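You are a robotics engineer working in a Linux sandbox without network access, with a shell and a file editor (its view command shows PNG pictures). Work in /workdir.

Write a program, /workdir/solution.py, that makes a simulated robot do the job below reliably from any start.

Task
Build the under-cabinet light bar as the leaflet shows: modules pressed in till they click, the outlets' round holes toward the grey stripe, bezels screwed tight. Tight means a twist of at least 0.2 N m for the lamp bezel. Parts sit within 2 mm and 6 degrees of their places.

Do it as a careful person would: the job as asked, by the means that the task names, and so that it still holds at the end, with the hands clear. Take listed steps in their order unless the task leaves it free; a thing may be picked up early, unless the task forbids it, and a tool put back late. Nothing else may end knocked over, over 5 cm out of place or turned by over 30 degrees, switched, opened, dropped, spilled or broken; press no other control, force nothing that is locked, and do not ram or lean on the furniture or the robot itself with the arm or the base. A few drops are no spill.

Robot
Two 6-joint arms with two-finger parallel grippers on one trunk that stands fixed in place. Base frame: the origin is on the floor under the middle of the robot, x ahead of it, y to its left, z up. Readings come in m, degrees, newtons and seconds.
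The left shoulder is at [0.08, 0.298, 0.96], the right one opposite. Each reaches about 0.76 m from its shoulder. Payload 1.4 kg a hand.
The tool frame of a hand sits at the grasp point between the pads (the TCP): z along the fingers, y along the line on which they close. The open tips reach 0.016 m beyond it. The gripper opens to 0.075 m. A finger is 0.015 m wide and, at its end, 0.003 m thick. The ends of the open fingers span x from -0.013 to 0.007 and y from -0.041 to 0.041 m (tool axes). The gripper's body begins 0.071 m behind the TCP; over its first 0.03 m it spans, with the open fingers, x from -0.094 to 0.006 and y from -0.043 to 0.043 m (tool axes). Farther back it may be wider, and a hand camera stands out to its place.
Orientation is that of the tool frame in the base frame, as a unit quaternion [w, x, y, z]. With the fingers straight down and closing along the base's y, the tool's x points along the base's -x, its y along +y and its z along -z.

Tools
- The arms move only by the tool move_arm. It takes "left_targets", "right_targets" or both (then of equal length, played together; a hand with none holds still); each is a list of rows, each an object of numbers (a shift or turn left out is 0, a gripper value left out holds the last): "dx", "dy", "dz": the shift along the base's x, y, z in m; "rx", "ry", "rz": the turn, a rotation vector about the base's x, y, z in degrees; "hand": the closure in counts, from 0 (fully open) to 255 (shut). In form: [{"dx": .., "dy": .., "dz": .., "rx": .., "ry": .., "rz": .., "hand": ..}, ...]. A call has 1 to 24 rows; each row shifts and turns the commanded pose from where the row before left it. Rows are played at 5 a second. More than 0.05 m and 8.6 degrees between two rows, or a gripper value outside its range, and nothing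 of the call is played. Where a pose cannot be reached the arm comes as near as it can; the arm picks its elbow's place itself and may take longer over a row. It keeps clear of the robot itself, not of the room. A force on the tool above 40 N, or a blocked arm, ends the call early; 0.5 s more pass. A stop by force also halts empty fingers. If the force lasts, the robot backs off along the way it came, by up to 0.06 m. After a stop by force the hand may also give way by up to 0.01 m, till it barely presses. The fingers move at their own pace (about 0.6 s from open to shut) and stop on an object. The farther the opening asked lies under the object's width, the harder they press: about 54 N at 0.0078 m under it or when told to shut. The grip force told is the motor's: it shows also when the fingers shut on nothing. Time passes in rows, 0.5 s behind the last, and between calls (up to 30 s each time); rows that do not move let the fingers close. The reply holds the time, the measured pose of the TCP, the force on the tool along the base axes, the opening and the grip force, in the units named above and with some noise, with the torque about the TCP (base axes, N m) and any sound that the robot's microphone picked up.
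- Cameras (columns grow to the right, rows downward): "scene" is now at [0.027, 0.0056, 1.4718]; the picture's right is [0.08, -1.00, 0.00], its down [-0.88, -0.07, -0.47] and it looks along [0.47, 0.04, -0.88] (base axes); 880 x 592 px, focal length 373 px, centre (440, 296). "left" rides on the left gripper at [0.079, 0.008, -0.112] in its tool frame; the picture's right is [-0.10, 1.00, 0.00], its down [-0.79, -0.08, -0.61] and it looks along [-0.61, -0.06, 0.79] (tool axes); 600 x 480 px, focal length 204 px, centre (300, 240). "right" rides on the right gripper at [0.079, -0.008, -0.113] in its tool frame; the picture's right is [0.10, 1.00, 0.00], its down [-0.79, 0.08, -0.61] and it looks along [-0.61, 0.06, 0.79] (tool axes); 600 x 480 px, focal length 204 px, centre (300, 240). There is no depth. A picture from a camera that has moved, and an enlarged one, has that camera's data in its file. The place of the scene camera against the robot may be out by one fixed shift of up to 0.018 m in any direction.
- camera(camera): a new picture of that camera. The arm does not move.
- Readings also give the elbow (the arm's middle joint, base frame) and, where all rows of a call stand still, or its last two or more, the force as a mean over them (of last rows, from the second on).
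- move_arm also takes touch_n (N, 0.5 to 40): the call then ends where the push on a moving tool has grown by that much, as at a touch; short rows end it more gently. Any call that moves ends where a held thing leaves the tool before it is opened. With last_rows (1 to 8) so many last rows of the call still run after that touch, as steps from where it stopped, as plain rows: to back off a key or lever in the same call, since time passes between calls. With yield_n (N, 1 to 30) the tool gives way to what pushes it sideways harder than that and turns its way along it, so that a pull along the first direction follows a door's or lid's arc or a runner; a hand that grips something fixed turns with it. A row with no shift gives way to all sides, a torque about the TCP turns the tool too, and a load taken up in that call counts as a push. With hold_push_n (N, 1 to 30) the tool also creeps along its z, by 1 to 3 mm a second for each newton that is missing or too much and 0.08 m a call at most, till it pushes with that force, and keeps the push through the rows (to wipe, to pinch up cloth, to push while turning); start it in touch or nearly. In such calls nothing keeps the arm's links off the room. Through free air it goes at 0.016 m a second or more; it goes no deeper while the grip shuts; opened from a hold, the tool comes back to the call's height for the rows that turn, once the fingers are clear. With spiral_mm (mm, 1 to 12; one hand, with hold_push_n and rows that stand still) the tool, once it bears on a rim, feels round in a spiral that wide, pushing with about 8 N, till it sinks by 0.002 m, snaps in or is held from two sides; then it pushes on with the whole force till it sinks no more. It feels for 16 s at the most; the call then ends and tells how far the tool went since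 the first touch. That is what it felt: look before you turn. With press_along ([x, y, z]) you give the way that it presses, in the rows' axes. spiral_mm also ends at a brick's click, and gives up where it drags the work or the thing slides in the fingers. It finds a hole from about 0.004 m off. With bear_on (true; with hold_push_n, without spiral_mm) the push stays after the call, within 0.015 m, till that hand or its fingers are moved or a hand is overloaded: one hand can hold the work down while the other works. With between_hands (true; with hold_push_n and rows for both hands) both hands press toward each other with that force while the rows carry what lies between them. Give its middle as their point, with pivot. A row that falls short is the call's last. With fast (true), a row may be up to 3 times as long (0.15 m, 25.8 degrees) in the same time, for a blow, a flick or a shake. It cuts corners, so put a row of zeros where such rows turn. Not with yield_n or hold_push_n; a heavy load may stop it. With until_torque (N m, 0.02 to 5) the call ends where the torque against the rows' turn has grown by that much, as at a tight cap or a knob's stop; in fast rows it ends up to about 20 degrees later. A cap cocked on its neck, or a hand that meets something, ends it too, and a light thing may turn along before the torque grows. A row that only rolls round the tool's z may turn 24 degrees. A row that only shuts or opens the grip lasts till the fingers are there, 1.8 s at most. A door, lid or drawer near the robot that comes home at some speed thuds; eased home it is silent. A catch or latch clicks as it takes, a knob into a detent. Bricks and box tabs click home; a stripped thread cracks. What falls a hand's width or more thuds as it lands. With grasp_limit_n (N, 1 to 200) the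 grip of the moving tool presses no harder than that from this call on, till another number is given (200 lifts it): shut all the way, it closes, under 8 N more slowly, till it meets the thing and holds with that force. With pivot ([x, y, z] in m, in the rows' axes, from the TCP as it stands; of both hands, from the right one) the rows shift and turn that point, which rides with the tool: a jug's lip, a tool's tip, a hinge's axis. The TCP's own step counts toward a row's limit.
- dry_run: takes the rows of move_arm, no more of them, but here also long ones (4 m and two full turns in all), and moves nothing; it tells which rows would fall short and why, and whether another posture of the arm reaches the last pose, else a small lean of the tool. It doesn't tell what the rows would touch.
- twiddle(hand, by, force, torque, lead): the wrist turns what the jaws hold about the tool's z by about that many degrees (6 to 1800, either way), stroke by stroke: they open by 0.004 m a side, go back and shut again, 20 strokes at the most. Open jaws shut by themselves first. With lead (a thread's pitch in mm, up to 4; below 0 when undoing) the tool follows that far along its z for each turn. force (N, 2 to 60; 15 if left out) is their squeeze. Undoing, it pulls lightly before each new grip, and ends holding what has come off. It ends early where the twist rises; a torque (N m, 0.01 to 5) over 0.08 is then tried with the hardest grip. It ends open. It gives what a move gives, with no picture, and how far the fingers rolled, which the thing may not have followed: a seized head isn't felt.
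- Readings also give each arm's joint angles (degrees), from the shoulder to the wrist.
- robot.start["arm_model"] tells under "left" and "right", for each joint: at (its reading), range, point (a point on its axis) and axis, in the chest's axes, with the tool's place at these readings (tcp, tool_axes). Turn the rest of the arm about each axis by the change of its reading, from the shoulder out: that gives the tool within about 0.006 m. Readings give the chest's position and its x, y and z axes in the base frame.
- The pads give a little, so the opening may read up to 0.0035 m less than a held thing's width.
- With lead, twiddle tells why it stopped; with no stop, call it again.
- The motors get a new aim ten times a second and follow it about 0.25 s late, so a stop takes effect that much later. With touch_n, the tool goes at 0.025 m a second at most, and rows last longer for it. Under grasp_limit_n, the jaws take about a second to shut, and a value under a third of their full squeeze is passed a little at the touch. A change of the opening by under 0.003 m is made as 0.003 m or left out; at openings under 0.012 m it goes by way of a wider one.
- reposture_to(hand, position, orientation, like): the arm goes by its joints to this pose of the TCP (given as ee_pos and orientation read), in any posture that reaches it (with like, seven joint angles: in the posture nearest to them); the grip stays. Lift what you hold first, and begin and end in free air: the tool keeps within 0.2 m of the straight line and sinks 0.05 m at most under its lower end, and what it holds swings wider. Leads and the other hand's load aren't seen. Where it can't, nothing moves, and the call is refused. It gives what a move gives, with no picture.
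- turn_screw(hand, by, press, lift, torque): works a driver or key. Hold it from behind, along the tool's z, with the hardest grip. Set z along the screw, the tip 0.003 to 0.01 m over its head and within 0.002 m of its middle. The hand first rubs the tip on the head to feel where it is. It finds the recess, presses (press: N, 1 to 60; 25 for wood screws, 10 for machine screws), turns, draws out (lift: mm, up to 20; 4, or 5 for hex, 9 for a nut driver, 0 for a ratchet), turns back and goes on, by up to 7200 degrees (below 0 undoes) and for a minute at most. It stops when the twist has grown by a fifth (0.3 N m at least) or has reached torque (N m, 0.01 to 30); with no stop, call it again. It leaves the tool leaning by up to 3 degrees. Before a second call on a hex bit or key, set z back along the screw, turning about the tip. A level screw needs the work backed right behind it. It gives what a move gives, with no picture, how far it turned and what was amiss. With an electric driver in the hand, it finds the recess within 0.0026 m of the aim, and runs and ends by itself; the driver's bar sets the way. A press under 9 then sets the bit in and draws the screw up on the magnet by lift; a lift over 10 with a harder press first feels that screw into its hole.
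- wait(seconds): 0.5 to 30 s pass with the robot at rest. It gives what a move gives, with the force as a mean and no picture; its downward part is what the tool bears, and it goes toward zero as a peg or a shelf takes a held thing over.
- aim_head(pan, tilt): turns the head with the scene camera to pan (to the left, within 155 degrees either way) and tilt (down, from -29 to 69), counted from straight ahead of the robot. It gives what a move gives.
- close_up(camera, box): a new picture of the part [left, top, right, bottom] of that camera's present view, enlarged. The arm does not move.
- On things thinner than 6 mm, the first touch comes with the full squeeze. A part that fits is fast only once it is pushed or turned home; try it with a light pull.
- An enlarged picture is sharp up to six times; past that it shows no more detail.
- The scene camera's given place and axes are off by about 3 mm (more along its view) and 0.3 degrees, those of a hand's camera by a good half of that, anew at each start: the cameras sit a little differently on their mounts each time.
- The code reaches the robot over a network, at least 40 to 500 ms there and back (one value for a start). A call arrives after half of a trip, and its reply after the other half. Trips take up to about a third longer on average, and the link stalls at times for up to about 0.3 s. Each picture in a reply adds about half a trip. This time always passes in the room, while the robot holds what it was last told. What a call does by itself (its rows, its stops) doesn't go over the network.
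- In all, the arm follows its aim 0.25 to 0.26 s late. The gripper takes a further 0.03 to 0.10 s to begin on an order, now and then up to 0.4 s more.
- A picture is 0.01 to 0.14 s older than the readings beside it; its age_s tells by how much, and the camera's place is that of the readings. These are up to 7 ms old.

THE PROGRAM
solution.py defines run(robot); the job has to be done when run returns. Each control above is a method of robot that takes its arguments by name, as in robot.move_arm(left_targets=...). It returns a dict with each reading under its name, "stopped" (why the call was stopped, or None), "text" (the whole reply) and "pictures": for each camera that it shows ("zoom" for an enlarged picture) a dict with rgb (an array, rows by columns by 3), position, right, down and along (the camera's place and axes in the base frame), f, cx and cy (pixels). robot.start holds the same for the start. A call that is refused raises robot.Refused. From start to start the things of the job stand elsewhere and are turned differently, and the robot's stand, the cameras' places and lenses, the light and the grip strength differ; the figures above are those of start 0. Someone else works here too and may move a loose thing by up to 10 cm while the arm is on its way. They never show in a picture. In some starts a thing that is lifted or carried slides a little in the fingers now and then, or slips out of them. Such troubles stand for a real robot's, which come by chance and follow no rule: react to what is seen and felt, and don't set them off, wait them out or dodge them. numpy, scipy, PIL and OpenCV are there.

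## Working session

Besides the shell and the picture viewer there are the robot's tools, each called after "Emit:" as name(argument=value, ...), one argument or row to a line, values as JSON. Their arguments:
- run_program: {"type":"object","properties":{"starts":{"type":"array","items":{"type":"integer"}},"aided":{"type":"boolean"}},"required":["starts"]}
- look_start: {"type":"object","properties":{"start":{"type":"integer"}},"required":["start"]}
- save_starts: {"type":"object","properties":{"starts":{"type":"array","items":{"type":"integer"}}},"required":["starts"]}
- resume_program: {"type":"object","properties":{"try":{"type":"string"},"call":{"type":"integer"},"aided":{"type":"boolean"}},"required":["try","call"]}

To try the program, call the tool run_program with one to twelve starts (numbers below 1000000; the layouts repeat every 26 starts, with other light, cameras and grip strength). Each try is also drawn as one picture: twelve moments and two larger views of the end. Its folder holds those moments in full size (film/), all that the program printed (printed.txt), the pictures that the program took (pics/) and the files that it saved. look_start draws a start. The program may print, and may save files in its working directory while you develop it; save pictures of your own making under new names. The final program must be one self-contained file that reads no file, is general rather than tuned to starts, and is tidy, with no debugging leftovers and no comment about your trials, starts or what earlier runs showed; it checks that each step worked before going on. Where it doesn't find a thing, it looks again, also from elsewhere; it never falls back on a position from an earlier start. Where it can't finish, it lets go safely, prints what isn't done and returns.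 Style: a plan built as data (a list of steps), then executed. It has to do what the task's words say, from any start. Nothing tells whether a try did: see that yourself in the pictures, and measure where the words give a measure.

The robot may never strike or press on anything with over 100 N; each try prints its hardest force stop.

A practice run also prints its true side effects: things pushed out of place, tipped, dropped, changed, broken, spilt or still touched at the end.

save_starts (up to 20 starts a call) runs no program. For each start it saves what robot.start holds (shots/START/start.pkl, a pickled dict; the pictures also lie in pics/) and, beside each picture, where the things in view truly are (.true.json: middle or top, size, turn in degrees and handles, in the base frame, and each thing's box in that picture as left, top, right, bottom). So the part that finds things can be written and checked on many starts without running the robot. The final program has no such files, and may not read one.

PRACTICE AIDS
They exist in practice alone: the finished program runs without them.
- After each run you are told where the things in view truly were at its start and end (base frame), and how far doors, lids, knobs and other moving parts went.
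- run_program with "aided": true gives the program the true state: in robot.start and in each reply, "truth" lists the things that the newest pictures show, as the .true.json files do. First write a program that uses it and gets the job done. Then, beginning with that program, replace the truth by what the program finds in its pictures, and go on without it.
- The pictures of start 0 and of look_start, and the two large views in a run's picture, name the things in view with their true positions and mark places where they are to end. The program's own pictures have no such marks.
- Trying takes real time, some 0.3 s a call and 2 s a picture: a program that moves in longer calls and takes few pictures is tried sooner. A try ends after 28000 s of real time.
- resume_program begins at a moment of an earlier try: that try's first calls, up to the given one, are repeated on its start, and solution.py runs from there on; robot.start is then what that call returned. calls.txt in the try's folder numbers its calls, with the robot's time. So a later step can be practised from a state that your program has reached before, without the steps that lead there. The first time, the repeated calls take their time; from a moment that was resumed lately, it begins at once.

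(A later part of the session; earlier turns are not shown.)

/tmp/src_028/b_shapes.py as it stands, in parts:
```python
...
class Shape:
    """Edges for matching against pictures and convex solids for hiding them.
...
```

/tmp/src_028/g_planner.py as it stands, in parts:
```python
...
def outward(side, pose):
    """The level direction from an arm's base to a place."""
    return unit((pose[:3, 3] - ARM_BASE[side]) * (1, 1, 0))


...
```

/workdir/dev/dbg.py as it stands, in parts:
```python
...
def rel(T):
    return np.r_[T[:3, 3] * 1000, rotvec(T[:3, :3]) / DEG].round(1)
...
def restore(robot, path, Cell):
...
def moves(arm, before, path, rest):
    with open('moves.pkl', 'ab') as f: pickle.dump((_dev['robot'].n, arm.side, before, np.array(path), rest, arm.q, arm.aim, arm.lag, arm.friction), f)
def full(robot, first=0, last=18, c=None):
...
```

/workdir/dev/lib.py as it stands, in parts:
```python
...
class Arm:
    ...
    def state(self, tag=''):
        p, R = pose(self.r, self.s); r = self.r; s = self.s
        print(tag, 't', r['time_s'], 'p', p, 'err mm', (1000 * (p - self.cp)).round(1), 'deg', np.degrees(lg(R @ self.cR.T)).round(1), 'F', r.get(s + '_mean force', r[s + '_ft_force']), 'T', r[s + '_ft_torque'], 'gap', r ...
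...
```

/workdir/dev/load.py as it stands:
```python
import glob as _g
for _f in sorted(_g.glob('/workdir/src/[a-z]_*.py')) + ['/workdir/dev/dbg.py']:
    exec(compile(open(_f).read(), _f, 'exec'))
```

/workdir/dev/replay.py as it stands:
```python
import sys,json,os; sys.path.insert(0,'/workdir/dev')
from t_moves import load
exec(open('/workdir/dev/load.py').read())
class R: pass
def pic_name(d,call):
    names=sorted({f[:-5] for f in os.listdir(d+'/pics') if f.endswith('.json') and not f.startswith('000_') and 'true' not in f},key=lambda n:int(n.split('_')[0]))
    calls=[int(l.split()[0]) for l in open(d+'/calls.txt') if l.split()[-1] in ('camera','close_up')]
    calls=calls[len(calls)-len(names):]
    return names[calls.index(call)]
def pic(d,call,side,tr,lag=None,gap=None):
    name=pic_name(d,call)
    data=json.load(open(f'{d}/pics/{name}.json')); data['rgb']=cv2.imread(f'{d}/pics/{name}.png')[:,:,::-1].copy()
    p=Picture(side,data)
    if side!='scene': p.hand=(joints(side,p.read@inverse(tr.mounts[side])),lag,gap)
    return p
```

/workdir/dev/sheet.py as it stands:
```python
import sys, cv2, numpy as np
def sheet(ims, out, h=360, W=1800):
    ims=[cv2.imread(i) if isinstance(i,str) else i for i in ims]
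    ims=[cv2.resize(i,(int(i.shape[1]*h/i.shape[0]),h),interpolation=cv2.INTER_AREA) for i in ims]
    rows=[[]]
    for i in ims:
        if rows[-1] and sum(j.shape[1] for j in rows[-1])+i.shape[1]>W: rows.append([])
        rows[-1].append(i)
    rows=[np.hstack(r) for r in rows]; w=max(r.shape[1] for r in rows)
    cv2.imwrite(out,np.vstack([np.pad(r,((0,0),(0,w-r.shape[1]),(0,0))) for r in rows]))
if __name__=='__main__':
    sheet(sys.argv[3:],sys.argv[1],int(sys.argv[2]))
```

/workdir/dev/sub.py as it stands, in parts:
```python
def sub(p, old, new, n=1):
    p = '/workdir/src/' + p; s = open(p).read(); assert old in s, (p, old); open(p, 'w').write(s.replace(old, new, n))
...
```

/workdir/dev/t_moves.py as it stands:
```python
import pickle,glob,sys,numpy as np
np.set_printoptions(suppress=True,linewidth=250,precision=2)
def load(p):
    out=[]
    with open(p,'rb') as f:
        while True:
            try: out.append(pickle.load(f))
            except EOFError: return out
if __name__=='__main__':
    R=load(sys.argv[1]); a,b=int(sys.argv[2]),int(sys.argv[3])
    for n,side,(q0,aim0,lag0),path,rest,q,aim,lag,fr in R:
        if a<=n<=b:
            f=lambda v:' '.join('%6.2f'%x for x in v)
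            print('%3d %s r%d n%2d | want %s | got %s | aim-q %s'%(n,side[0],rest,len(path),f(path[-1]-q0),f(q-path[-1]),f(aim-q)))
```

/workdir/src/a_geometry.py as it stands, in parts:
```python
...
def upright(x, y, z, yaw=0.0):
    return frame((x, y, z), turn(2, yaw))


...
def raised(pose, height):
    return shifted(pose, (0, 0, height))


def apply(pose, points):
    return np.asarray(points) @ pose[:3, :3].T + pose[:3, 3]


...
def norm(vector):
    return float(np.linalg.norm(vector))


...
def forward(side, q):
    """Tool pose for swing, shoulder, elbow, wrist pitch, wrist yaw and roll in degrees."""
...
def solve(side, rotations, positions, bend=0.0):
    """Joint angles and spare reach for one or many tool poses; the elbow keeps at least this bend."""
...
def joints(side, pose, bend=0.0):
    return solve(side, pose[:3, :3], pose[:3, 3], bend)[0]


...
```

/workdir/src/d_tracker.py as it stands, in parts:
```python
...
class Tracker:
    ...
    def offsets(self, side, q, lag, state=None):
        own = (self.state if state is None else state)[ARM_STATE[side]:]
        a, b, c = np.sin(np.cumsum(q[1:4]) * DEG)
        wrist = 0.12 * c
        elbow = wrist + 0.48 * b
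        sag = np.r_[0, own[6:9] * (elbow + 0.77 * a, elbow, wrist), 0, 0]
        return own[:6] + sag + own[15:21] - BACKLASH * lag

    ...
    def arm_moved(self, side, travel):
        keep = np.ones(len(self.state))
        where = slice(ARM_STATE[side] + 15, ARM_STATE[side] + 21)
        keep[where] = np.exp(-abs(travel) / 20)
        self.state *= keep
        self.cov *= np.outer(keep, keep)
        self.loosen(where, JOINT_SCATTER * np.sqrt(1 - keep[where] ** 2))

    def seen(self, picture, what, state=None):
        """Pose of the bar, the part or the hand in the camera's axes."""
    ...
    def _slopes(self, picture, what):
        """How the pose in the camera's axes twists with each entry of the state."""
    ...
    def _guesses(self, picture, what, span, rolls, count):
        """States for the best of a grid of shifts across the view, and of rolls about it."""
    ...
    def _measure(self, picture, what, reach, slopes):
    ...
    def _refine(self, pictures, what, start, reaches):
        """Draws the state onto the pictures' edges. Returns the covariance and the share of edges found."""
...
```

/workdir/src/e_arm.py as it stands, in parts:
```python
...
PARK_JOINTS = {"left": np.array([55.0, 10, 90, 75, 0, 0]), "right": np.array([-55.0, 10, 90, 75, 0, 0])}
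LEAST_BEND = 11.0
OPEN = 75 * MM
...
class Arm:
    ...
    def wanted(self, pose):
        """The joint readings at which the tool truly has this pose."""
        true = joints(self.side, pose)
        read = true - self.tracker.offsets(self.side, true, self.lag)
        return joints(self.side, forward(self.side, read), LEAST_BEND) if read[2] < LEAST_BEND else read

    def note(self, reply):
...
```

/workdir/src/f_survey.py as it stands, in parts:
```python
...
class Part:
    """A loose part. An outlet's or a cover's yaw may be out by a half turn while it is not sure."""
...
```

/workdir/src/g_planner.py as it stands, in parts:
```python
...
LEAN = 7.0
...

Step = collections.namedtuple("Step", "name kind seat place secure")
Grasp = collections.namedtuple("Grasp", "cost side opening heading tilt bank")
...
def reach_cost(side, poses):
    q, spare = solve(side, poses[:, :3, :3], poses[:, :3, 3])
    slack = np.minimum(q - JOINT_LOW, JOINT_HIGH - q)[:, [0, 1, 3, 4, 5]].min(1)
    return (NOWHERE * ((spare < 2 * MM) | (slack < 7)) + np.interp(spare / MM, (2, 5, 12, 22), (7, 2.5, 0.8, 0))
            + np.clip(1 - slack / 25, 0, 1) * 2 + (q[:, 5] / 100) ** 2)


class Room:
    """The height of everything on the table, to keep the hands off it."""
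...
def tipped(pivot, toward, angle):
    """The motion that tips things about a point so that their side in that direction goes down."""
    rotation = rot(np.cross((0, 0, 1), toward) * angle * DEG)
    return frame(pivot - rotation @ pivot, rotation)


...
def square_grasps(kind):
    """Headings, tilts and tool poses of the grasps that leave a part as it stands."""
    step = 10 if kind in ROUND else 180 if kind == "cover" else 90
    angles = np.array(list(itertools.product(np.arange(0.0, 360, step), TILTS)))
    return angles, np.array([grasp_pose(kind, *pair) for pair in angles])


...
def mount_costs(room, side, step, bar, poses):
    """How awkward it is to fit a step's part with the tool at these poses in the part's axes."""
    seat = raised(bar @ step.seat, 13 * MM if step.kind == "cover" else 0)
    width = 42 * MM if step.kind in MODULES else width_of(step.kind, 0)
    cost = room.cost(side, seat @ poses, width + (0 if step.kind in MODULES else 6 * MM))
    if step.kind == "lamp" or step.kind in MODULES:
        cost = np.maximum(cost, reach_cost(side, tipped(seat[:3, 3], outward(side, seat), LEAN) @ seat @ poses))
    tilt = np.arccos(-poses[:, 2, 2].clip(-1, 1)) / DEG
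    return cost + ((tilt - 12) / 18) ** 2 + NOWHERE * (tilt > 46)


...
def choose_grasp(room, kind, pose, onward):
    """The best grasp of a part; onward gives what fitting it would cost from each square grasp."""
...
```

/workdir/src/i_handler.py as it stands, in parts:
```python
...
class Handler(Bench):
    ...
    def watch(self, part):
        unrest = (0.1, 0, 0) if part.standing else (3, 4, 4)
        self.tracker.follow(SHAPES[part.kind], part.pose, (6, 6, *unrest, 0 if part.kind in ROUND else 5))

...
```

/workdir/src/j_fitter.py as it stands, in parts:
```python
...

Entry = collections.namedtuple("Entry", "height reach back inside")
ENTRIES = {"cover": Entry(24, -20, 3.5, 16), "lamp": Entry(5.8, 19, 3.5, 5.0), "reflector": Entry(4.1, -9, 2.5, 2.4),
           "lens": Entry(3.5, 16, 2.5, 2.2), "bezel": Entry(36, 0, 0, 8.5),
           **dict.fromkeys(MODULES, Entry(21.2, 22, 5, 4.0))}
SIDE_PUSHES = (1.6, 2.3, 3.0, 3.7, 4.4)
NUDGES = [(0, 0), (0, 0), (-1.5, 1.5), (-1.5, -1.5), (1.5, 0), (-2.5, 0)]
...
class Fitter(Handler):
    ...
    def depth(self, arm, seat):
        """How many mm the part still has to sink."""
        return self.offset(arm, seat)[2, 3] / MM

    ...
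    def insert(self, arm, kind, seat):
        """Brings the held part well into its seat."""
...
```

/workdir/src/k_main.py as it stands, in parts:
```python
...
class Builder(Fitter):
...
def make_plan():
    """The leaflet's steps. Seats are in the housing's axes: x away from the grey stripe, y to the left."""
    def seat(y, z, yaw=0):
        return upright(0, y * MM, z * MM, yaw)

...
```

```bash
cd /workdir
cat dev/t_plan.py; cat dev/sub.py; python - <<'EOF'
import pickle,numpy as np
L=pickle.load(open('/workdir/dev/layouts.pkl','rb'))
print(type(L), list(L.keys()) if isinstance(L,dict) else len(L))
k=list(L.keys())[0]; print(L[k])
EOF
```

```text
exec(open('/workdir/dev/load.py').read())
import sys
PLAN = make_plan()
rooms = pickle.load(open('/workdir/dev/rooms.pkl', 'rb')); rng = np.random.default_rng(int(sys.argv[1]))
for s, (bar, P, cl, leaf) in enumerate(rooms):
    t = time.time(); cl = cl.astype(np.float32); parts = [Part(k, p) for k, p in P]; built = BAR; msg = []
    if int(sys.argv[1]):
        for p in parts: p.pose = p.pose @ upright(0, 0, 0, rng.uniform(0, 360))
    for step in PLAN:
        def room(but): return Room(cl, [(built, bar), (LEAFLET, leaf)] + [(SHAPES[o.kind], o.pose) for o in parts if o is not but])
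        for hop in range(4):
            opts = []
            for p in parts:
                if p.kind == step.kind:
                    r = room(p); on = direct_costs(r, step, bar); g = choose_grasp(r, p.kind, p.pose, on); opts.append((g.cost - 6 * p.pose[1, 3], id(p), p, g, r, on))
            _, _, p, g, r, on = min(opts)
            if g.cost >= NOWHERE: msg.append('%s:FAIL r%.0f' % (p.kind, 1000 * min(norm(p.pose[:2, 3] - ARM_BASE[a][:2]) for a in SIDES))); break
            sk = skew_of(p.kind, g.heading); gp = grasp_pose(p.kind, g.heading - sk, g.tilt)
            mc = mount_costs(r, g.side, step, bar, np.array([upright(0, 0, 0, a) @ gp for a in np.arange(SYMMETRY[p.kind]) * 360 / SYMMETRY[p.kind]])).min()
            tag = '%s%s%d' % (p.kind[:3], g.side[0].upper(), g.tilt) + ('[s%d b%d]' % (sk, g.bank) if sk or g.bank else '') + ('(%.0f)' % g.cost if g.cost > 11 else '')
            if mc < DETOUR + (g.tilt / 30) ** 2 + 0.01 and not (sk or g.bank): msg.append(tag + ('m%.0f' % mc if mc > 4 else '')); break
            c, place = choose_spot(r, bar, g.side, p.kind, inverse(gp), on); msg.append(tag + '>' + ('%.0f' % c if c > 6 else ''))
            if place is None: break
            p.pose = place
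        parts.remove(p); built = built.joined(SHAPES[step.kind], step.seat)
    print(s, '%.0fs' % (time.time() - t), *msg)
def sub(p, old, new, n=1):
    p = '/workdir/src/' + p; s = open(p).read(); assert old in s, (p, old); open(p, 'w').write(s.replace(old, new, n))
def between(p, a, b, new):
    p = '/workdir/src/' + p; s = open(p).read(); i = s.index(a); j = len(s) if b is None else s.index(b, i); open(p, 'w').write(s[:i] + new + s[j:])
<class 'list'> 12Traceback (most recent call last):
  File "<stdin>", line 4, in <module>
AttributeError: 'list' object has no attribute 'keys'
```

```bash
cd /workdir && cat > /tmp/e.py <<'EOF'
import sys; sys.path.insert(0,'/workdir/dev')
from sub import *
sub('e_arm.py','LEAST_BEND = 11.0','LEAST_BEND = 18.0')
sub('e_arm.py','''        true = joints(self.side, pose)
        read = true - self.tracker.offsets(self.side, true, self.lag)
        return joints(self.side, forward(self.side, read), LEAST_BEND) if read[2] < LEAST_BEND else read
''','''        true = joints(self.side, pose, LEAST_BEND)
        return true - self.tracker.offsets(self.side, true, self.lag)
''')
sub('g_planner.py','''(spare < 2 * MM) | (slack < 7)) + np.interp(spare / MM, (2, 5, 12, 22), (7, 2.5, 0.8, 0))''','''(spare < 7 * MM) | (slack < 7)) + np.interp(spare / MM, (7, 10, 16, 26), (7, 2.5, 0.8, 0))''')
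sub('g_planner.py','''    if step.kind == "lamp" or step.kind in MODULES:
        cost = np.maximum(cost, reach_cost(side, tipped(seat[:3, 3], outward(side, seat), LEAN) @ seat @ poses))
''','''    entry = ENTRIES[step.kind]
    hover = raised(bar @ step.seat, (entry.height + 10) * MM)
    hover = tipped(hover[:3, 3], outward(side, seat), LEAN * np.sign(entry.reach)) @ hover
    cost = np.maximum(cost, reach_cost(side, hover @ poses))
''')
sub('j_fitter.py','''Entry = collections.namedtuple("Entry", "height reach back inside")
ENTRIES = {"cover": Entry(24, -20, 3.5, 16), "lamp": Entry(5.8, 19, 3.5, 5.0), "reflector": Entry(4.1, -9, 2.5, 2.4),
           "lens": Entry(3.5, 16, 2.5, 2.2), "bezel": Entry(36, 0, 0, 8.5),
           **dict.fromkeys(MODULES, Entry(21.2, 22, 5, 4.0))}
''','')
sub('g_planner.py','''Step = collections''','''Entry = collections.namedtuple("Entry", "height reach back inside")
ENTRIES = {"cover": Entry(24, -20, 3.5, 16), "lamp": Entry(5.8, 19, 3.5, 5.0), "reflector": Entry(4.1, -9, 2.5, 2.4),
           "lens": Entry(3.5, 16, 2.5, 2.2), "bezel": Entry(36, 0, 0, 8.5),
           **dict.fromkeys(MODULES, Entry(21.2, 22, 5, 4.0))}
Step = collections''')
EOF
python /tmp/e.py; python dev/t_plan.py 0; python - <<'EOF'
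import pickle,numpy as np
exec(open('/workdir/dev/load.py').read())
rooms = pickle.load(open('/workdir/dev/rooms.pkl', 'rb'))
for s,(bar,P,cl,leaf) in enumerate(rooms):
    print(s,rel(bar)[[0,1,5]],'leaf %.0f'%(leaf[0,3]*1000),sorted([(round(1000*min(norm(p[:2,3]-ARM_BASE[a][:2]) for a in SIDES)),k,*np.rint(p[:2,3]*1000).astype(int).tolist()) for k,p in P])[::-1][:3])
EOF
```

```text
0 3s covL0> covL9 covR33[s22 b14]> covR12 outR0> outL15 outR15> outL-6 usbL27 swiR45m5 lamL15 lamL18 lamL36 refL12 refL30 refR18 lenL15 lenL18 lenR24 bezL12 bezL27 bezL42
1 2s covL27 covR0> covR12 outL15 outR36> outL18 usbR36 swiL42 lamL15 lamL24 lamR21 refL12 refL27 refR15 lenL15 lenL24 lenR21 bezL21 bezL18 bezL39
2 2s covL18[s-22 b-7]> covL12 covR9 outL18 outR33> outL21 usbR51> usbR27 swiR21 lamL15 lamL27 lamR42 refL12 refL21 refR36 lenL15 lenR33 lenR39 bezL12 bezL33 bezR42
3 3s covL6 covR45 outL27> outL15 outR0> outL12 usbR57[s-7 b-9](17)> usbL27 swiR33 lamL15 lamL18 lamL36 refL12 refL12 refR18 lenL15 lenL18 lenR24 bezL12 bezL30 bezR21
4 2s covL12 covR9 outR36> outL24 outR33> outL42 usbR33 swiR15 lamL18 lamR27 lamR15 refL12 refR21 refR12 lenL18 lenR27 lenR15 bezL21 bezR21 bezR39
5 3s covL24 covR6 outR39 outR30> outR30 usbR15 swiR15 lamL21 lamR21 lamR15 refL12 refL33 refR12 lenL33 lenR30 lens:FAIL r711 bezR36 bezR39 bezL54> bezR12
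6 2s covL6 covR54(13)> covR6 outL33 outR42> outL33 usbR42 swiR27 lamL15 lamL24 lamR24 refL12 refL15 refR12 lenL15 lenL24 lenR21 bezL12 bezL24 bezL39
7 5s covL42[s-22 b-7]> covL15 covR0> covR15 outL33 outR42>6 outL39 usbR45> usbR33 swiR27 lamL27 lamR36 lamR24 refL21 refR30 refR18 lenL27 lenR36 lenR24 bezL21 bezL42 bezR60[s0 b-15](21)> bezR18
8 2s covL15 covR33[s30 b21](13)> covR18 outL30 outL33 usbR39 swiR33 lamL24 lamL36 lamR27 refL15 refL30 refL36> refR21 lenL24 lenR42 lenR27 bezL21 bezL60(12)> bezL33 bezR48(13)> bezR21
9 2s covL12 covR21 outR45> outL27 outR45> outL27 usbR45 swiR39 lamL21 lamL33 lamL0> lamR30 refL15 refL24 refR24 lenL24 lenL45 lenR33 bezL36 bezL45 bezL45m4
10 4s covL15 covR0> covR15 outL3> outL33 outR45[s22 b3](12)> outL39 usbR42> usbR33 swiR27 lamL27 lamR36 lamR42 refL21 refR30 refR15 lenL27 lenR36 lenR36 bezL45 bezL60(12)> bezR30 bezR51(16)> bezR18
11 2s covL12 covR51(12)> covR12 outL24 outL45 usbR42 swiR15 lamL18 lamR27 lamR15 refL12 refR18 refR12 lenL18 lenR27 lenR21 bezL12 bezR21 bezR12
0 [525.9 119.9   0. ] leaf 716 [(648, 'switch', 650, -32), (633, 'bezel', 645, 58), (612, 'cover', 666, -216)]
1 [525.4  70.9   0. ] leaf 708 [(607, 'outlet', 663, -230), (605, 'switch', 615, 59), (590, 'bezel', 629, 144)]
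2 [525.5  19.3   0. ] leaf 711 [(670, 'usb', 729, -264), (635, 'bezel', 629, 17), (630, 'lens', 689, -333)]
3 [524.5 120.1   0. ] leaf 720 [(707, 'usb', 750, -147), (646, 'cover', 674, -100), (591, 'bezel', 637, 428)]
4 [525.4 -30.    0. ] leaf 711 [(630, 'bezel', 627, -25), (606, 'outlet', 666, -276), (598, 'outlet', 627, -111)]
5 [524.5 -80.7   0. ] leaf 701 [(711, 'lens', 769, -358), (683, 'bezel', 731, 170), (626, 'bezel', 622, -25)]
6 [524.9  68.1   0. ] leaf 713 [(638, 'outlet', 628, -9), (635, 'cover', 662, -98), (618, 'bezel', 637, 80)]
7 [575.7 -29.9   0. ] leaf 756 [(685, 'bezel', 686, -20), (658, 'usb', 686, -96), (651, 'bezel', 700, 185)]
8 [575.6  19.8   1. ] leaf 768 [(710, 'bezel', 770, 322), (674, 'bezel', 686, -52), (637, 'cover', 687, -187)]
9 [575.4  70.7   1. ] leaf 748 [(665, 'bezel', 670, 35), (660, 'outlet', 678, -70), (652, 'bezel', 710, 353)]
10 [574.6 -30.9   0. ] leaf 756 [(712, 'bezel', 765, 197), (686, 'bezel', 679, -4), (660, 'outlet', 687, -93)]
11 [525.  -29.8   0. ] leaf 716 [(672, 'cover', 732, -317), (653, 'usb', 706, -397), (636, 'outlet', 639, 37)]
```

```bash
cd /workdir && cat > dev/t_reach.py <<'EOF'
exec(open('/workdir/dev/load.py').read())
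cl=np.zeros((980,1680),np.float32); room=Room(cl,[])
for kind in ('lens','reflector','lamp','bezel','outlet','cover'):
  for yaw in ((0,) if kind in ROUND else (0,22,45) if kind!='cover' else (0,30,60,90)):
    out=[]
    for r in np.arange(0.64,0.77,0.005):
        pose=upright(0.06+r,-0.3,TABLE_Z,yaw); n=len(square_grasps(kind)[0])
        g=choose_grasp(room,kind,pose,{s:np.full(n,NOWHERE) for s in SIDES})
        if g.cost<NOWHERE: out=[(round(r*1000),g)]+out[:0]
    print(kind,yaw,out[0][0] if out else None, np.array(out[0][1][2:]) if out else None)
EOF
python dev/t_reach.py
```

```text
lens 0 705 [ 0.1  0.  54.   0. ]
reflector 0 705 [ 0.1  0.  54.   0. ]
lamp 0 715 [ 0.1  7.5 57.  -9. ]
bezel 0 730 [  0.1  15.   60.  -15. ]
outlet 0 730 [  0.1  15.   60.  -15. ]
outlet 22 730 [  0.1 352.5  60.  -15. ]
outlet 45 730 [  0.1 330.   60.  -15. ]
cover 0 730 [  0.1  15.   60.  -21. ]
cover 30 730 [  0.1 352.5  60.  -21. ]
cover 60 730 [  0.1 322.5  60.  -21. ]
cover 90 720 [  0.1 307.5  60.  -21. ]
```

```bash
cd /workdir && ls; ls shots | head -40; grep -h " press " runs/030_start*/out.txt | grep True | awk '{print $3}' | tr '\n' ' '; echo; for s in 0 2 3 7; do echo start $s; grep "=====\| press \|tips on" runs/030_start$s/out.txt | awk '/=====/{printf "\n%s %s:", $3,$4} /press/{printf " %s%s", $3, ($NF=="True"?"*":"")} /tips/{printf " TIPS"}' | grep -v ":$"; done
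```

```text
dev
pics
runs
shots
solution.py
src
start0
0
1
10
11
12
2
3
4
5
6
7
8
9
19 19 16 22 19 19 16 19 19 19 19 12 19 16 19 16 19 22 16 16 22 19 16 16 19 8 16 19 
start 0

first outlet: 8 12 16 19*
second outlet: 8 12 16 19*
USB module: 8 12 16*
switch : 8 12 16 19 22*
left lamp: 8 12 16 19*
middle lamp: 8 12 16 19*
right lamp: 8 12 16*
start 2

first outlet: 8 12 16 19*
second outlet: 8 12 16 19*
USB module: 8 12 16 19*
switch : 8 12 16 19*
left lamp: 8 12*
middle lamp: 8 12 16 19*
right lamp: 8 12 16*
start 3

first outlet: 8 12 16 19*
second outlet: 8 12 16*
USB module: 8 12 16 19*
switch : 8 12 16 19 22*
left lamp: 8 12 16*
middle lamp: 8 12 16*
right lamp: 8 12 16 19 22*
start 7

first outlet: 8 12 16 19*
second outlet: 8 12 16*
USB module: 8 12 16*
switch : 8 12 16 19*
left lamp: 8*
middle lamp: 8 12 16*
right lamp: 8 12 16 19*
```

```bash
cd /workdir && python - <<'EOF'
import sys; sys.path.insert(0,'dev')
from sheet import sheet
import cv2,glob,numpy as np,os,json
exec(open('/workdir/dev/load.py').read())
ims=[]
for s in range(12):
    d='runs/005_start%d/pics'%s
    names=sorted(glob.glob(d+'/*.png'))
    if s==0: print([os.path.basename(n) for n in names])
    n=[n for n in names if 'scene' in n][-1]
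    im=cv2.imread(n); ims.append(im[0:260,200:680])
sheet(ims,'/tmp/s.png',330,1900)
EOF
```

```text
['000_left.png', '000_right.png', '000_scene.png', '003_scene.png', '004_zoom.png', '005_zoom.png', '006_zoom.png', '007_zoom.png']
```

View /tmp/s.png

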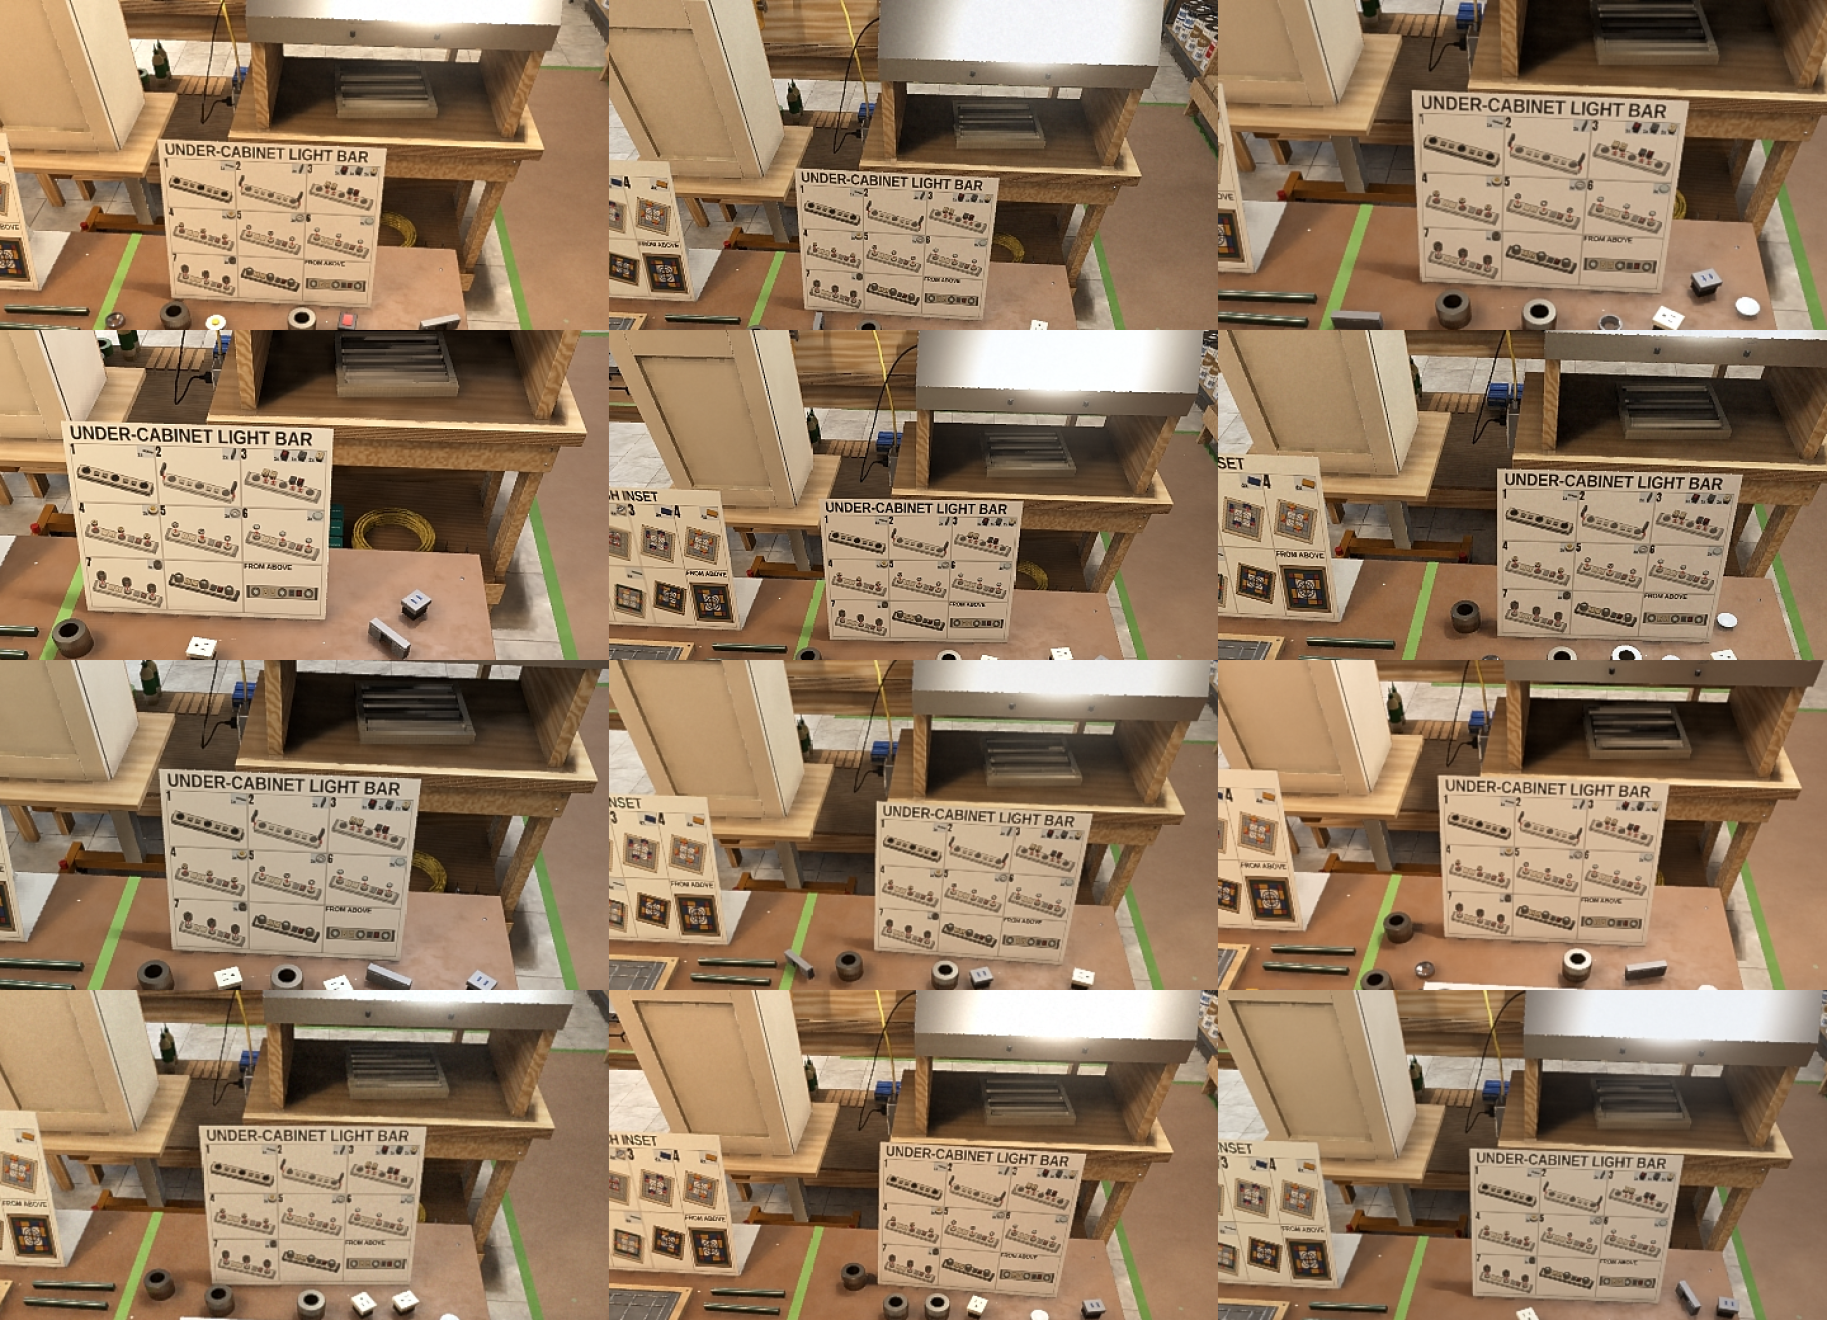

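```bash
cd /workdir && cat > /tmp/t.py <<'EOF'
exec(open('/workdir/dev/replay.py').read())
plan=make_plan()
def groups(k):
    g={}
    b=Shape(); b.samples=BAR.samples[(BAR.samples[:,9]==1)&(abs(BAR.samples[:,4])>.5)]; g['long']=b.samples
    g['ends']=BAR.samples[(BAR.samples[:,9]==1)&(abs(BAR.samples[:,4])<.5)]
    g['pockets']=BAR.samples[(BAR.samples[:,9]==-1)&(BAR.samples[:,2]<.001)]
    g['sockets']=BAR.samples[(BAR.samples[:,9]==-1)&(BAR.samples[:,2]>.001)]
    for st in plan[:k]:
        s=SHAPES[st.kind].samples.copy(); s[:,:3]=apply(st.seat,s[:,:3]); s[:,3:9]=(s[:,3:9].reshape(-1,2,3)@st.seat[:3,:3].T).reshape(-1,6)
        s=s[s[:,11]>=1]
        for z in np.unique(s[:,2].round(4)):
            sel=s[(s[:,2].round(4)==z)&(abs(s[:,5])<.5)]
            if len(sel)>8: n='%s z%.1f'%(st.kind,z*1000); g[n]=np.vstack([g.get(n,sel[:0]),sel])
        sel=s[abs(s[:,5])>.5]
        if len(sel): n=st.kind+' vert'; g[n]=np.vstack([g.get(n,sel[:0]),sel])
    return g
tot=collections.defaultdict(lambda:np.zeros(2))
for s in (0,2,3,7):
    d='runs/030_start%d'%s; M=load(d+'/moves.pkl'); L=open(d+'/out.txt').read().split('\n')
    cks=[(int(l.split()[0]),l.split()[2]) for l in L if 'CKPT' in l and 'end' not in l]
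    for call,k in cks[1:]:
        c=restore(R(),d+'/ck_%s.pkl'%k,Builder); tr=c.tracker; arm=c.arm
        try: P=[pic(d,n,arm.side,tr,arm.lag,arm.gap) for n in (call-1,call)]
        except ValueError: continue
        built=tr.built; out=[]
        for n,smp in groups(int(k)).items():
            sh=Shape(); sh.__dict__.update(built.__dict__); sh.samples=smp[built.depth(smp[:,:3])<1.2*MM]; tr.built=sh
            if not len(sh.samples): continue
            for p in P:
                f=tr._measure(p,'bar',0.5,np.zeros((6,57)))
                if f: 
                    rows,off,st,w,noise,_=f; hit=(abs(off)<2.2*noise)&(st>.35); tot[n]+=(w@hit,w.sum())
for n,v in tot.items(): print(n,'%.2f'%(v[0]/v[1]),int(v[1]))
EOF
python /tmp/t.py
```

```text
long 0.99 18641
ends 0.88 2680
pockets 0.99 4018
sockets 0.55 10308
cover z-29.8 0.51 2925
cover z-0.1 0.67 14028
cover vert 0.54 3441
outlet z0.0 0.72 4779
outlet z10.8 0.51 7388
outlet vert 0.67 1559
usb z0.0 0.71 2431
usb z10.8 0.89 3470
usb vert 0.82 673
switch z0.0 0.72 1802
switch z10.8 0.82 2791
switch vert 0.76 566
lamp z15.6 0.54 5473
reflector z27.4 0.56 6217
lens z27.0 0.53 828
lens z33.1 0.36 1441
bezel z39.0 0.75 1192
```

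```bash
cd /workdir && cat > /tmp/t.py <<'EOF'
exec(open('/workdir/dev/replay.py').read())
d='runs/030_start3'; M=load(d+'/moves.pkl')
c=restore(R(),d+'/ck_14.pkl',Builder); tr=c.tracker; side='right'
m=[r for r in M if r[0]<=755][-1]; tr.arm_moved(side,np.ones(6)*100)
P=[pic(d,n,side,tr,m[7],0.054) for n in (754,755)]
c.watch(Part('lens',upright(.3149,-.0811,TABLE_Z)))
print(tr.fit(P,'bar',8,least=.6),tr.state[BAR_STATE],tr.fit(P[1:],'part',14),tr.state[PART_STATE])
m2=[r for r in M if r[0]<=758][-1]; tr.arm_moved(side,m2[5]-m[5])
p=pic(d,758,side,tr,m2[7],0.054); s0=tr.state.copy(); print(m[7],m2[7])
for g in tr._guesses(p,'part',3*MM,(0,),3):
    tr.state=g; a=tr.seen(p,'part')[:3,3]*1000
    for reaches in REACHES:
        tr.state=g; cov,sh=tr._refine([p],'part',s0,reaches); print(a,'%.2f'%sh,tr.seen(p,'part')[:3,3]*1000,(tr.state-s0)[36:42]*10)
tr.state=s0; print(tr.seen(p,'part')[:3,3]*1000); sl=tr._slopes(p,'part'); print(np.sqrt(np.diag(sl@tr.cov@sl.T))*1000)
EOF
python /tmp/t.py; grep -B8 "isn't between" runs/030_start[07]/out.txt | cut -c1-150 | grep "look\|settle"
```

```text
0.52 [524.  117.8  -0.7] 0.8712121212121212 [-1.9  1.4  0.   0.   0.   0. ]
[ 1.   1.   1.  -1.  -0.1  1. ] [ 1.   1.   1.  -1.   1.  -0.5]
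[  2.5 -23.3 151.5] 0.87 [  2.7 -23.2 151.7] [-0.6  0.2  0.1 -0.3 -2.1  0.7]
[  2.5 -23.3 151.5] 0.87 [  2.7 -23.2 151.7] [-0.5  0.2  0.1 -0.4 -2.1  0.7]
[  2.4 -26.4 150.5] 0.17 [  2. -27. 150.] [-0.2 -2.1 -1.5 -1.5 -1.1  0.1]
[  2.4 -26.4 150.5] 0.87 [  2.7 -23.2 151.7] [-0.5  0.2  0.1 -0.4 -2.1  0.7]
[  2.8 -26.4 150.4] 0.17 [  2. -27. 150.] [-0.2 -2.1 -1.5 -1.5 -1.1  0.1]
[  2.8 -26.4 150.4] 0.87 [  2.7 -23.2 151.7] [-0.5  0.2  0.1 -0.4 -2.1  0.7]
[  0.9 -23.5 151.7]
[0.6 0.7 0.5 3.6 4.  3.6]
runs/030_start0/out.txt- 598   look 0.90 [-0.2 -0.9  0.1  0.   0.   0. ] bar 0.61 [524.4 118.   -0.1]
runs/030_start0/out.txt- 598   settle [-1.2  1.4 13. ]
runs/030_start0/out.txt- 599   settle [ 1.3 -0.5  0. ]
runs/030_start0/out.txt- 601   look 0.18 [-0.2 -0.9  0.1  0.   0.   0. ]
runs/030_start0/out.txt- 742   look 0.89 [-0.4  0.1  0.   0.   0.   0. ] bar 0.70 [525.3 118.7  -0.6]
runs/030_start0/out.txt- 742   settle [ 1.9  0.5 16.2]
runs/030_start0/out.txt- 743   settle [ 0.8 -0.8  0.5]
runs/030_start0/out.txt- 745   look 0.16 [-0.4  0.1  0.   0.   0.   0. ]
runs/030_start0/out.txt- 760   look 0.88 [-0.3 -0.1  0.   0.   0.   0. ] bar 0.66 [525.3 118.4  -0.4]
runs/030_start0/out.txt- 760   settle [ 0.1  1.9 16.7]
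runs/030_start0/out.txt- 761   settle [ 0.5  0.  -0.1]
runs/030_start0/out.txt- 763   look 0.10 [-0.3 -0.1  0.   0.   0.   0. ]
runs/030_start7/out.txt-1164   look 0.91 [-0.3  1.3  0.   0.   0.   0. ] bar 0.77 [588.2 -20.2   0.7]
runs/030_start7/out.txt-1164   settle [ 3.1 -0.1 16.3]
runs/030_start7/out.txt-1165   settle [-0.9  0.5  3.1]
runs/030_start7/out.txt-1167   look 0.22 [-0.3  1.3  0.   0.   0.   0. ]
```

```bash
cd /workdir && python dev/sheet.py /tmp/s.png 400 runs/030_start0/fits/0598_look.jpg runs/030_start0/fits/0601_look.jpg runs/030_start0/fits/0745_look.jpg runs/030_start0/fits/0763_look.jpg runs/030_start7/fits/1167_look.jpg; python dev/t_moves.py runs/030_start0/moves.pkl 596 601;python dev/t_moves.py runs/030_start0/moves.pkl 758 763
```

```text
596 l r3 n17 | want -97.34  24.44   1.79 -32.43   0.04  -2.13 | got   0.06   0.68  -0.41   0.21   0.85  -0.20 | aim-q  -0.28   0.77   1.24  -0.83  -1.06  -0.41
599 l r3 n 3 | want  -0.44   1.47   1.09  -3.17  -0.57  -0.10 | got   0.24   0.19  -0.31   0.05   0.63  -0.08 | aim-q  -0.46   1.22   1.16  -0.68  -1.04  -0.52
600 l r3 n 3 | want  -0.24   1.34   0.80  -2.08  -0.69   0.08 | got   0.20   0.14  -0.45   0.45   0.53   0.00 | aim-q  -0.42   1.26   1.30  -1.08  -0.96  -0.06
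758 l r3 n15 | want -93.79  20.81   7.56 -35.23   1.25   0.73 | got   0.21   0.19  -0.06   0.29   0.69   0.42 | aim-q  -0.43   0.97   0.89  -0.88  -0.43   0.02
761 l r3 n 3 | want  -0.49   2.15   1.24  -3.60  -0.47  -0.20 | got   0.26   0.10  -0.12   0.01   0.35  -0.03 | aim-q  -0.49   1.04   0.95  -0.61  -0.56  -0.24
762 l r3 n 3 | want  -0.26   1.54   0.61  -2.15  -0.61  -0.19 | got   0.22  -0.26   0.30  -0.37   0.50   0.26 | aim-q  -0.45   1.39   0.53  -0.23  -0.73  -0.64
```

View /tmp/s.png

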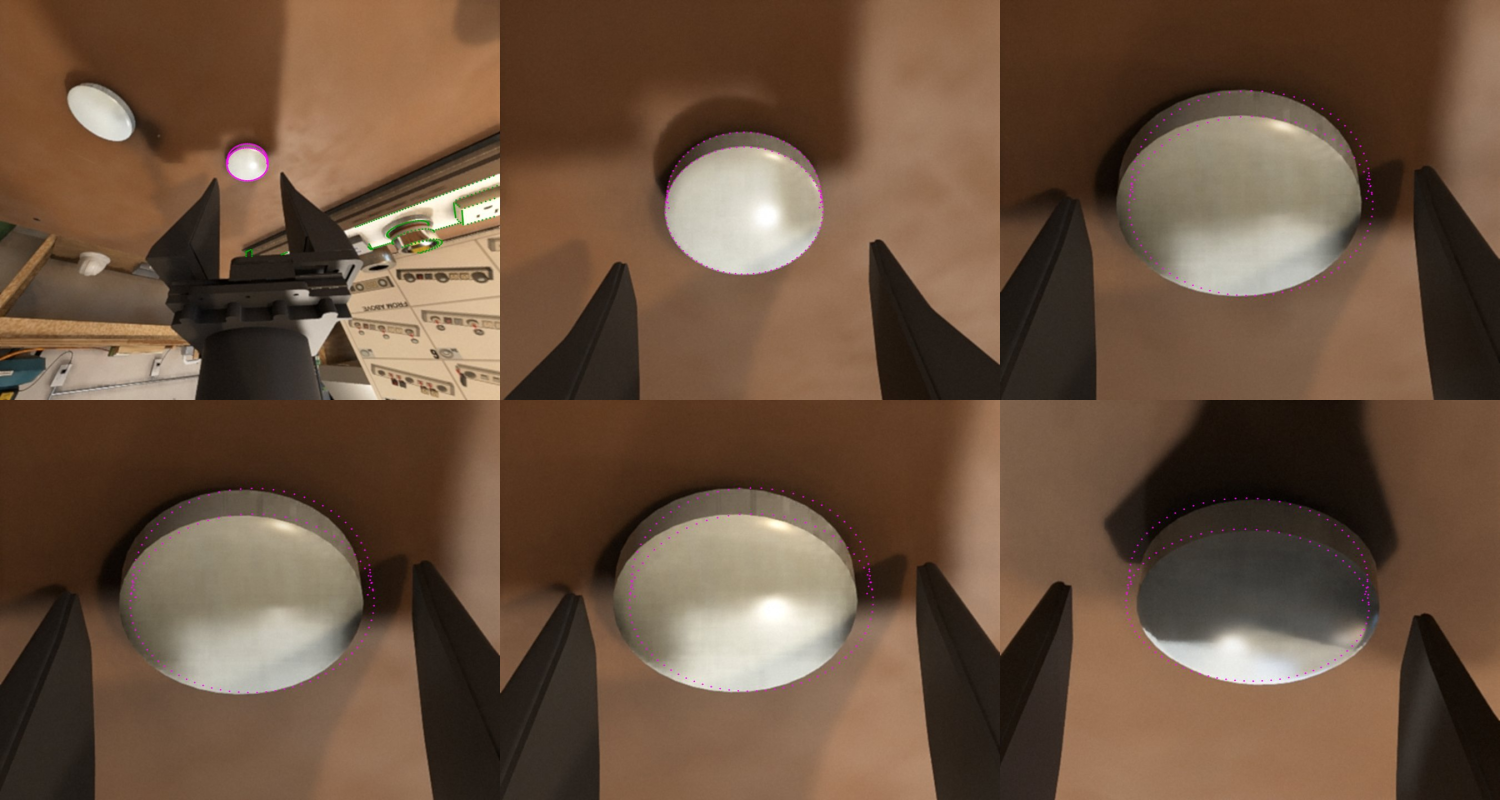

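```bash
cd /workdir && cat > /tmp/t.py <<'EOF'
exec(open('/workdir/dev/replay.py').read())
d='runs/030_start0'; M=load(d+'/moves.pkl')
c=restore(R(),d+'/ck_end.pkl',Builder); tr=c.tracker; side='left'; arm=c.arm
p=pic(d,763,side,tr,arm.lag,arm.gap); s0=tr.state.copy()
print(np.linalg.eigvalsh(tr.cov)[:4]*1000, abs(tr.cov-tr.cov.T).max())
for g in tr._guesses(p,'part',3*MM,(0,),3):
    tr.state=g; a=tr.seen(p,'part')[:3,3]*1000
    for reaches in REACHES:
        tr.state=g; cov,sh=tr._refine([p],'part',s0,reaches); print(a,'%.2f'%sh,tr.seen(p,'part')[:3,3]*1000,(tr.state-s0)[15:21]*10)
tr.state=s0; print(tr.seen(p,'part')[:3,3]*1000); sl=tr._slopes(p,'part'); print(np.sqrt(np.diag(sl@tr.cov@sl.T))*1000)
print(np.sqrt(np.diag(tr.cov))*100)
EOF
python /tmp/t.py
```

```text
[0.  0.  0.  0.1] 0.0
[ -2.9 -23.7 149.5] 0.08 [ -1.2 -23.8 150. ] [ 0.   0.1 -0.1 -0.1 -0.   0. ]
[ -2.9 -23.7 149.5] 0.08 [ -1.2 -23.8 150. ] [ 0.   0.1 -0.1 -0.1 -0.   0. ]
[ -3.  -26.6 148.6] 0.09 [ -1.6 -27.  149. ] [ 0.1 -2.1 -1.5 -1.5 -0.   0.1]
[ -3.  -26.6 148.6] 0.08 [ -1.2 -23.8 150.1] [ 0.   0.1 -0.1 -0.1 -0.   0. ]
[ -2.4 -20.8 150.4] 0.08 [ -1.  -21.7 150.8] [ 0.   1.3  0.8  0.7  0.1 -0. ]
[ -2.4 -20.8 150.4] 0.08 [ -1.2 -23.8 150. ] [ 0.   0.1 -0.1 -0.1 -0.   0. ]
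[ -1.2 -23.7 150.2]
[0.5 0.6 0.5 3.2 3.2 2.8]
[  8.5  22.2  24.   12.2   8.6  16.9  17.   35.5 118.6  38.6  33.9  29.6   6.   11.   12.7  15.6  12.1  14.4  14.8   9.7  15.9   9.6  31.2  32.2  17.9   9.4  18.   23.4  38.9 129.1  48.8  47.2  42.2   6.9  11.8  13.4  17.   17.   17.   13.5   9.9
  14.7 218.5 209.3  78.2  13.6  14.4   8.5 104.9 165.5  31.   98.2 111.3   9.7   0.    0.    0. ]
```

```bash
cd /workdir && cat >> /tmp/t.py <<'EOF'
g=tr._guesses(p,'part',3*MM,(0,),3)[0]; tr.state=g
f=tr._measure(p,'part',2,sl); print(np.round(f[1],1)); print(np.round(f[2],2)[:20], f[3][:5], f[4][:3], f[5])
for r in (2,1.2,.7,.5):
    cov,sh=tr._refine([p],'part',s0,(r,)); print(r,'%.2f'%sh,tr.seen(p,'part')[:3,3]*1000)
EOF
python /tmp/t.py | tail -12
```

```text
[0.5 0.6 0.5 3.2 3.2 2.8]
[  8.5  22.2  24.   12.2   8.6  16.9  17.   35.5 118.6  38.6  33.9  29.6   6.   11.   12.7  15.6  12.1  14.4  14.8   9.7  15.9   9.6  31.2  32.2  17.9   9.4  18.   23.4  38.9 129.1  48.8  47.2  42.2   6.9  11.8  13.4  17.   17.   17.   13.5   9.9
  14.7 218.5 209.3  78.2  13.6  14.4   8.5 104.9 165.5  31.   98.2 111.3   9.7   0.    0.    0. ]
[  3.1   3.6   3.9   4.5   4.8   5.6   5.5   6.3   6.3   7.2   7.1   7.2   6.9   6.3   3.4   0.4  -4.   -7.4 -10.8   5.4   5.3   4.7   4.3   3.9   3.5   3.3   2.7   2.1   1.7   1.5   0.7   0.5  -0.2  -0.3  -1.2  -1.3  -2.2  -2.2  -3.   -3.2  -4.1
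  -4.   -4.7  -5.2  -5.6  -5.   -6.3  -5.7  -6.1  -5.6  -5.7  -5.1  -3.6  -5.2  -5.   -4.2  -4.   -3.2  -3.2  -2.6  -2.6  -2.   -1.8  -1.3  -1.2  -0.7  -0.6   0.1   0.3   0.8   1.1   1.6   1.8   2.3   2.7   1.6   4.6   6.3   7.    7.3   7.    7.2
   6.7   6.8   6.2   6.2   5.6   5.5   4.9   4.7   4.1   3.7   3.4   2.9   2.6   2.    1.9   1.    0.8  -0.   -0.1  -1.1  -1.   -2.   -2.1  -2.9  -3.   -3.9  -3.9  10.1   6.3   2.9  -1.1  -5.   -9.4 -12.6  -7.1  -7.1  -7.4  -7.1   0.4  -2.7  -4.4
  -5.4]
[0.9 0.9 0.8 0.7 0.4 0.7 0.8 0.8 0.7 0.8 0.9 0.9 0.9 0.9 0.9 0.9 0.9 0.9 0.9 0.8] [1. 1. 1. 1. 1.] [0.8 0.8 0.8] 15.382593698938077
2 0.76 [ -3.5 -23.6 150.1]
1.2 0.77 [ -3.5 -23.6 149.9]
0.7 0.37 [ -3.1 -23.5 149.3]
0.5 0.08 [ -1.2 -23.8 150. ]
```

```bash
cd /workdir && cat >> /tmp/t.py <<'EOF'
print('----')
tr.state=g
cov,sh=tr._refine([p],'part',s0,(2,1.2)); sl=tr._slopes(p,'part')
rows,offset,strength,weight,noise,pixels=tr._measure(p,'part',.7,sl); print(np.round(offset,1)[::4],pixels)
step=np.zeros(57); I=np.eye(57)
for _ in range(4):
    miss=(offset-rows@step)/np.maximum(1.5*noise,.4*pixels); w=weight*strength**2/(1+miss**2)**2/noise**2/(1+weight.sum()/60)
    N=rows.T@(rows*w[:,None]); pull=rows.T@(w*offset); cov=np.linalg.solve(I+tr.cov@N,tr.cov); step=s0-tr.state+cov@(pull-N@(s0-tr.state))
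    print(w.sum(),(sl@step)*1000,N.dtype,np.abs(step).max(), (sl@(s0-tr.state))*1000)
print(np.round(tr.state-s0,2))
EOF
python /tmp/t.py | sed -n '/----/,$p'
```

```text
----
[ 1.1  1.3  1.9  1.6  1.4  0.9  0.4  0.1 -0.3 -0.6 -1.1 -1.4 -1.7 -0.8 -1.  -0.5 -0.2  0.5  1.1 -1.1  1.7  1.1  0.6  0.5  0.3 -0.1 -0.4 -0.7  2.9 -1.8  4.1] 5.370865788324579
28.64355772579751 [-0.   0.2 -0.1  1.   0.8 -0.6] float64 0.8181344915089994 [ 2.5 -0.4  0.2 -2.2 -0.3 -4.7]
25.550949060276157 [ 0.   0.2 -0.3  1.4  0.7 -0.7] float64 0.8217311568330388 [ 2.5 -0.4  0.2 -2.2 -0.3 -4.7]
22.48397945314407 [ 0.1  0.3 -0.4  1.6  0.7 -0.9] float64 0.7755998160790796 [ 2.5 -0.4  0.2 -2.2 -0.3 -4.7]
19.217179579017227 [ 0.3  0.3 -0.6  1.7  0.5 -1.2] float64 0.6652077717408247 [ 2.5 -0.4  0.2 -2.2 -0.3 -4.7]
[ 0.  -0.1  0.1 -0.   0.   0.   0.   0.   0.1 -0.  -0.1 -0.  -0.  -0.  -0.   0.2  0.  -0.  -0.1  0.2  0.   0.  -0.   0.  -0.   0.   0.   0.   0.  -0.   0.   0.   0.   0.  -0.  -0.   0.  -0.  -0.  -0.   0.   0.  -0.1  0.1 -0.1 -0.  -0.  -0.  -1.7
 -1.3  0.3 -1.1 -1.   0.1  0.   0.   0. ]
```

```bash
cd /workdir && ls runs/030_start7 runs/030_start7/film; python -c "
import cv2; im=cv2.imread('runs/030_start2/film.png'); print(im.shape)"
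```

```text
runs/030_start7:
calls.txt
ck_0.pkl
ck_1.pkl
ck_10.pkl
ck_11.pkl
ck_12.pkl
ck_13.pkl
ck_14.pkl
ck_2.pkl
ck_3.pkl
ck_4.pkl
ck_5.pkl
ck_6.pkl
ck_7.pkl
ck_8.pkl
ck_9.pkl
ck_end.pkl
film
film.png
fits
moves.pkl
out.txt
pics
printed.txt
solution.py

runs/030_start7/film:
00_0s.png
01_52s.png
02_108s.png
03_213s.png
04_330s.png
05_475s.png
06_651s.png
07_802s.png
08_992s.png
09_1271s.png
10_1507s.png
11_1668s.png
(1000, 1280, 3)
```

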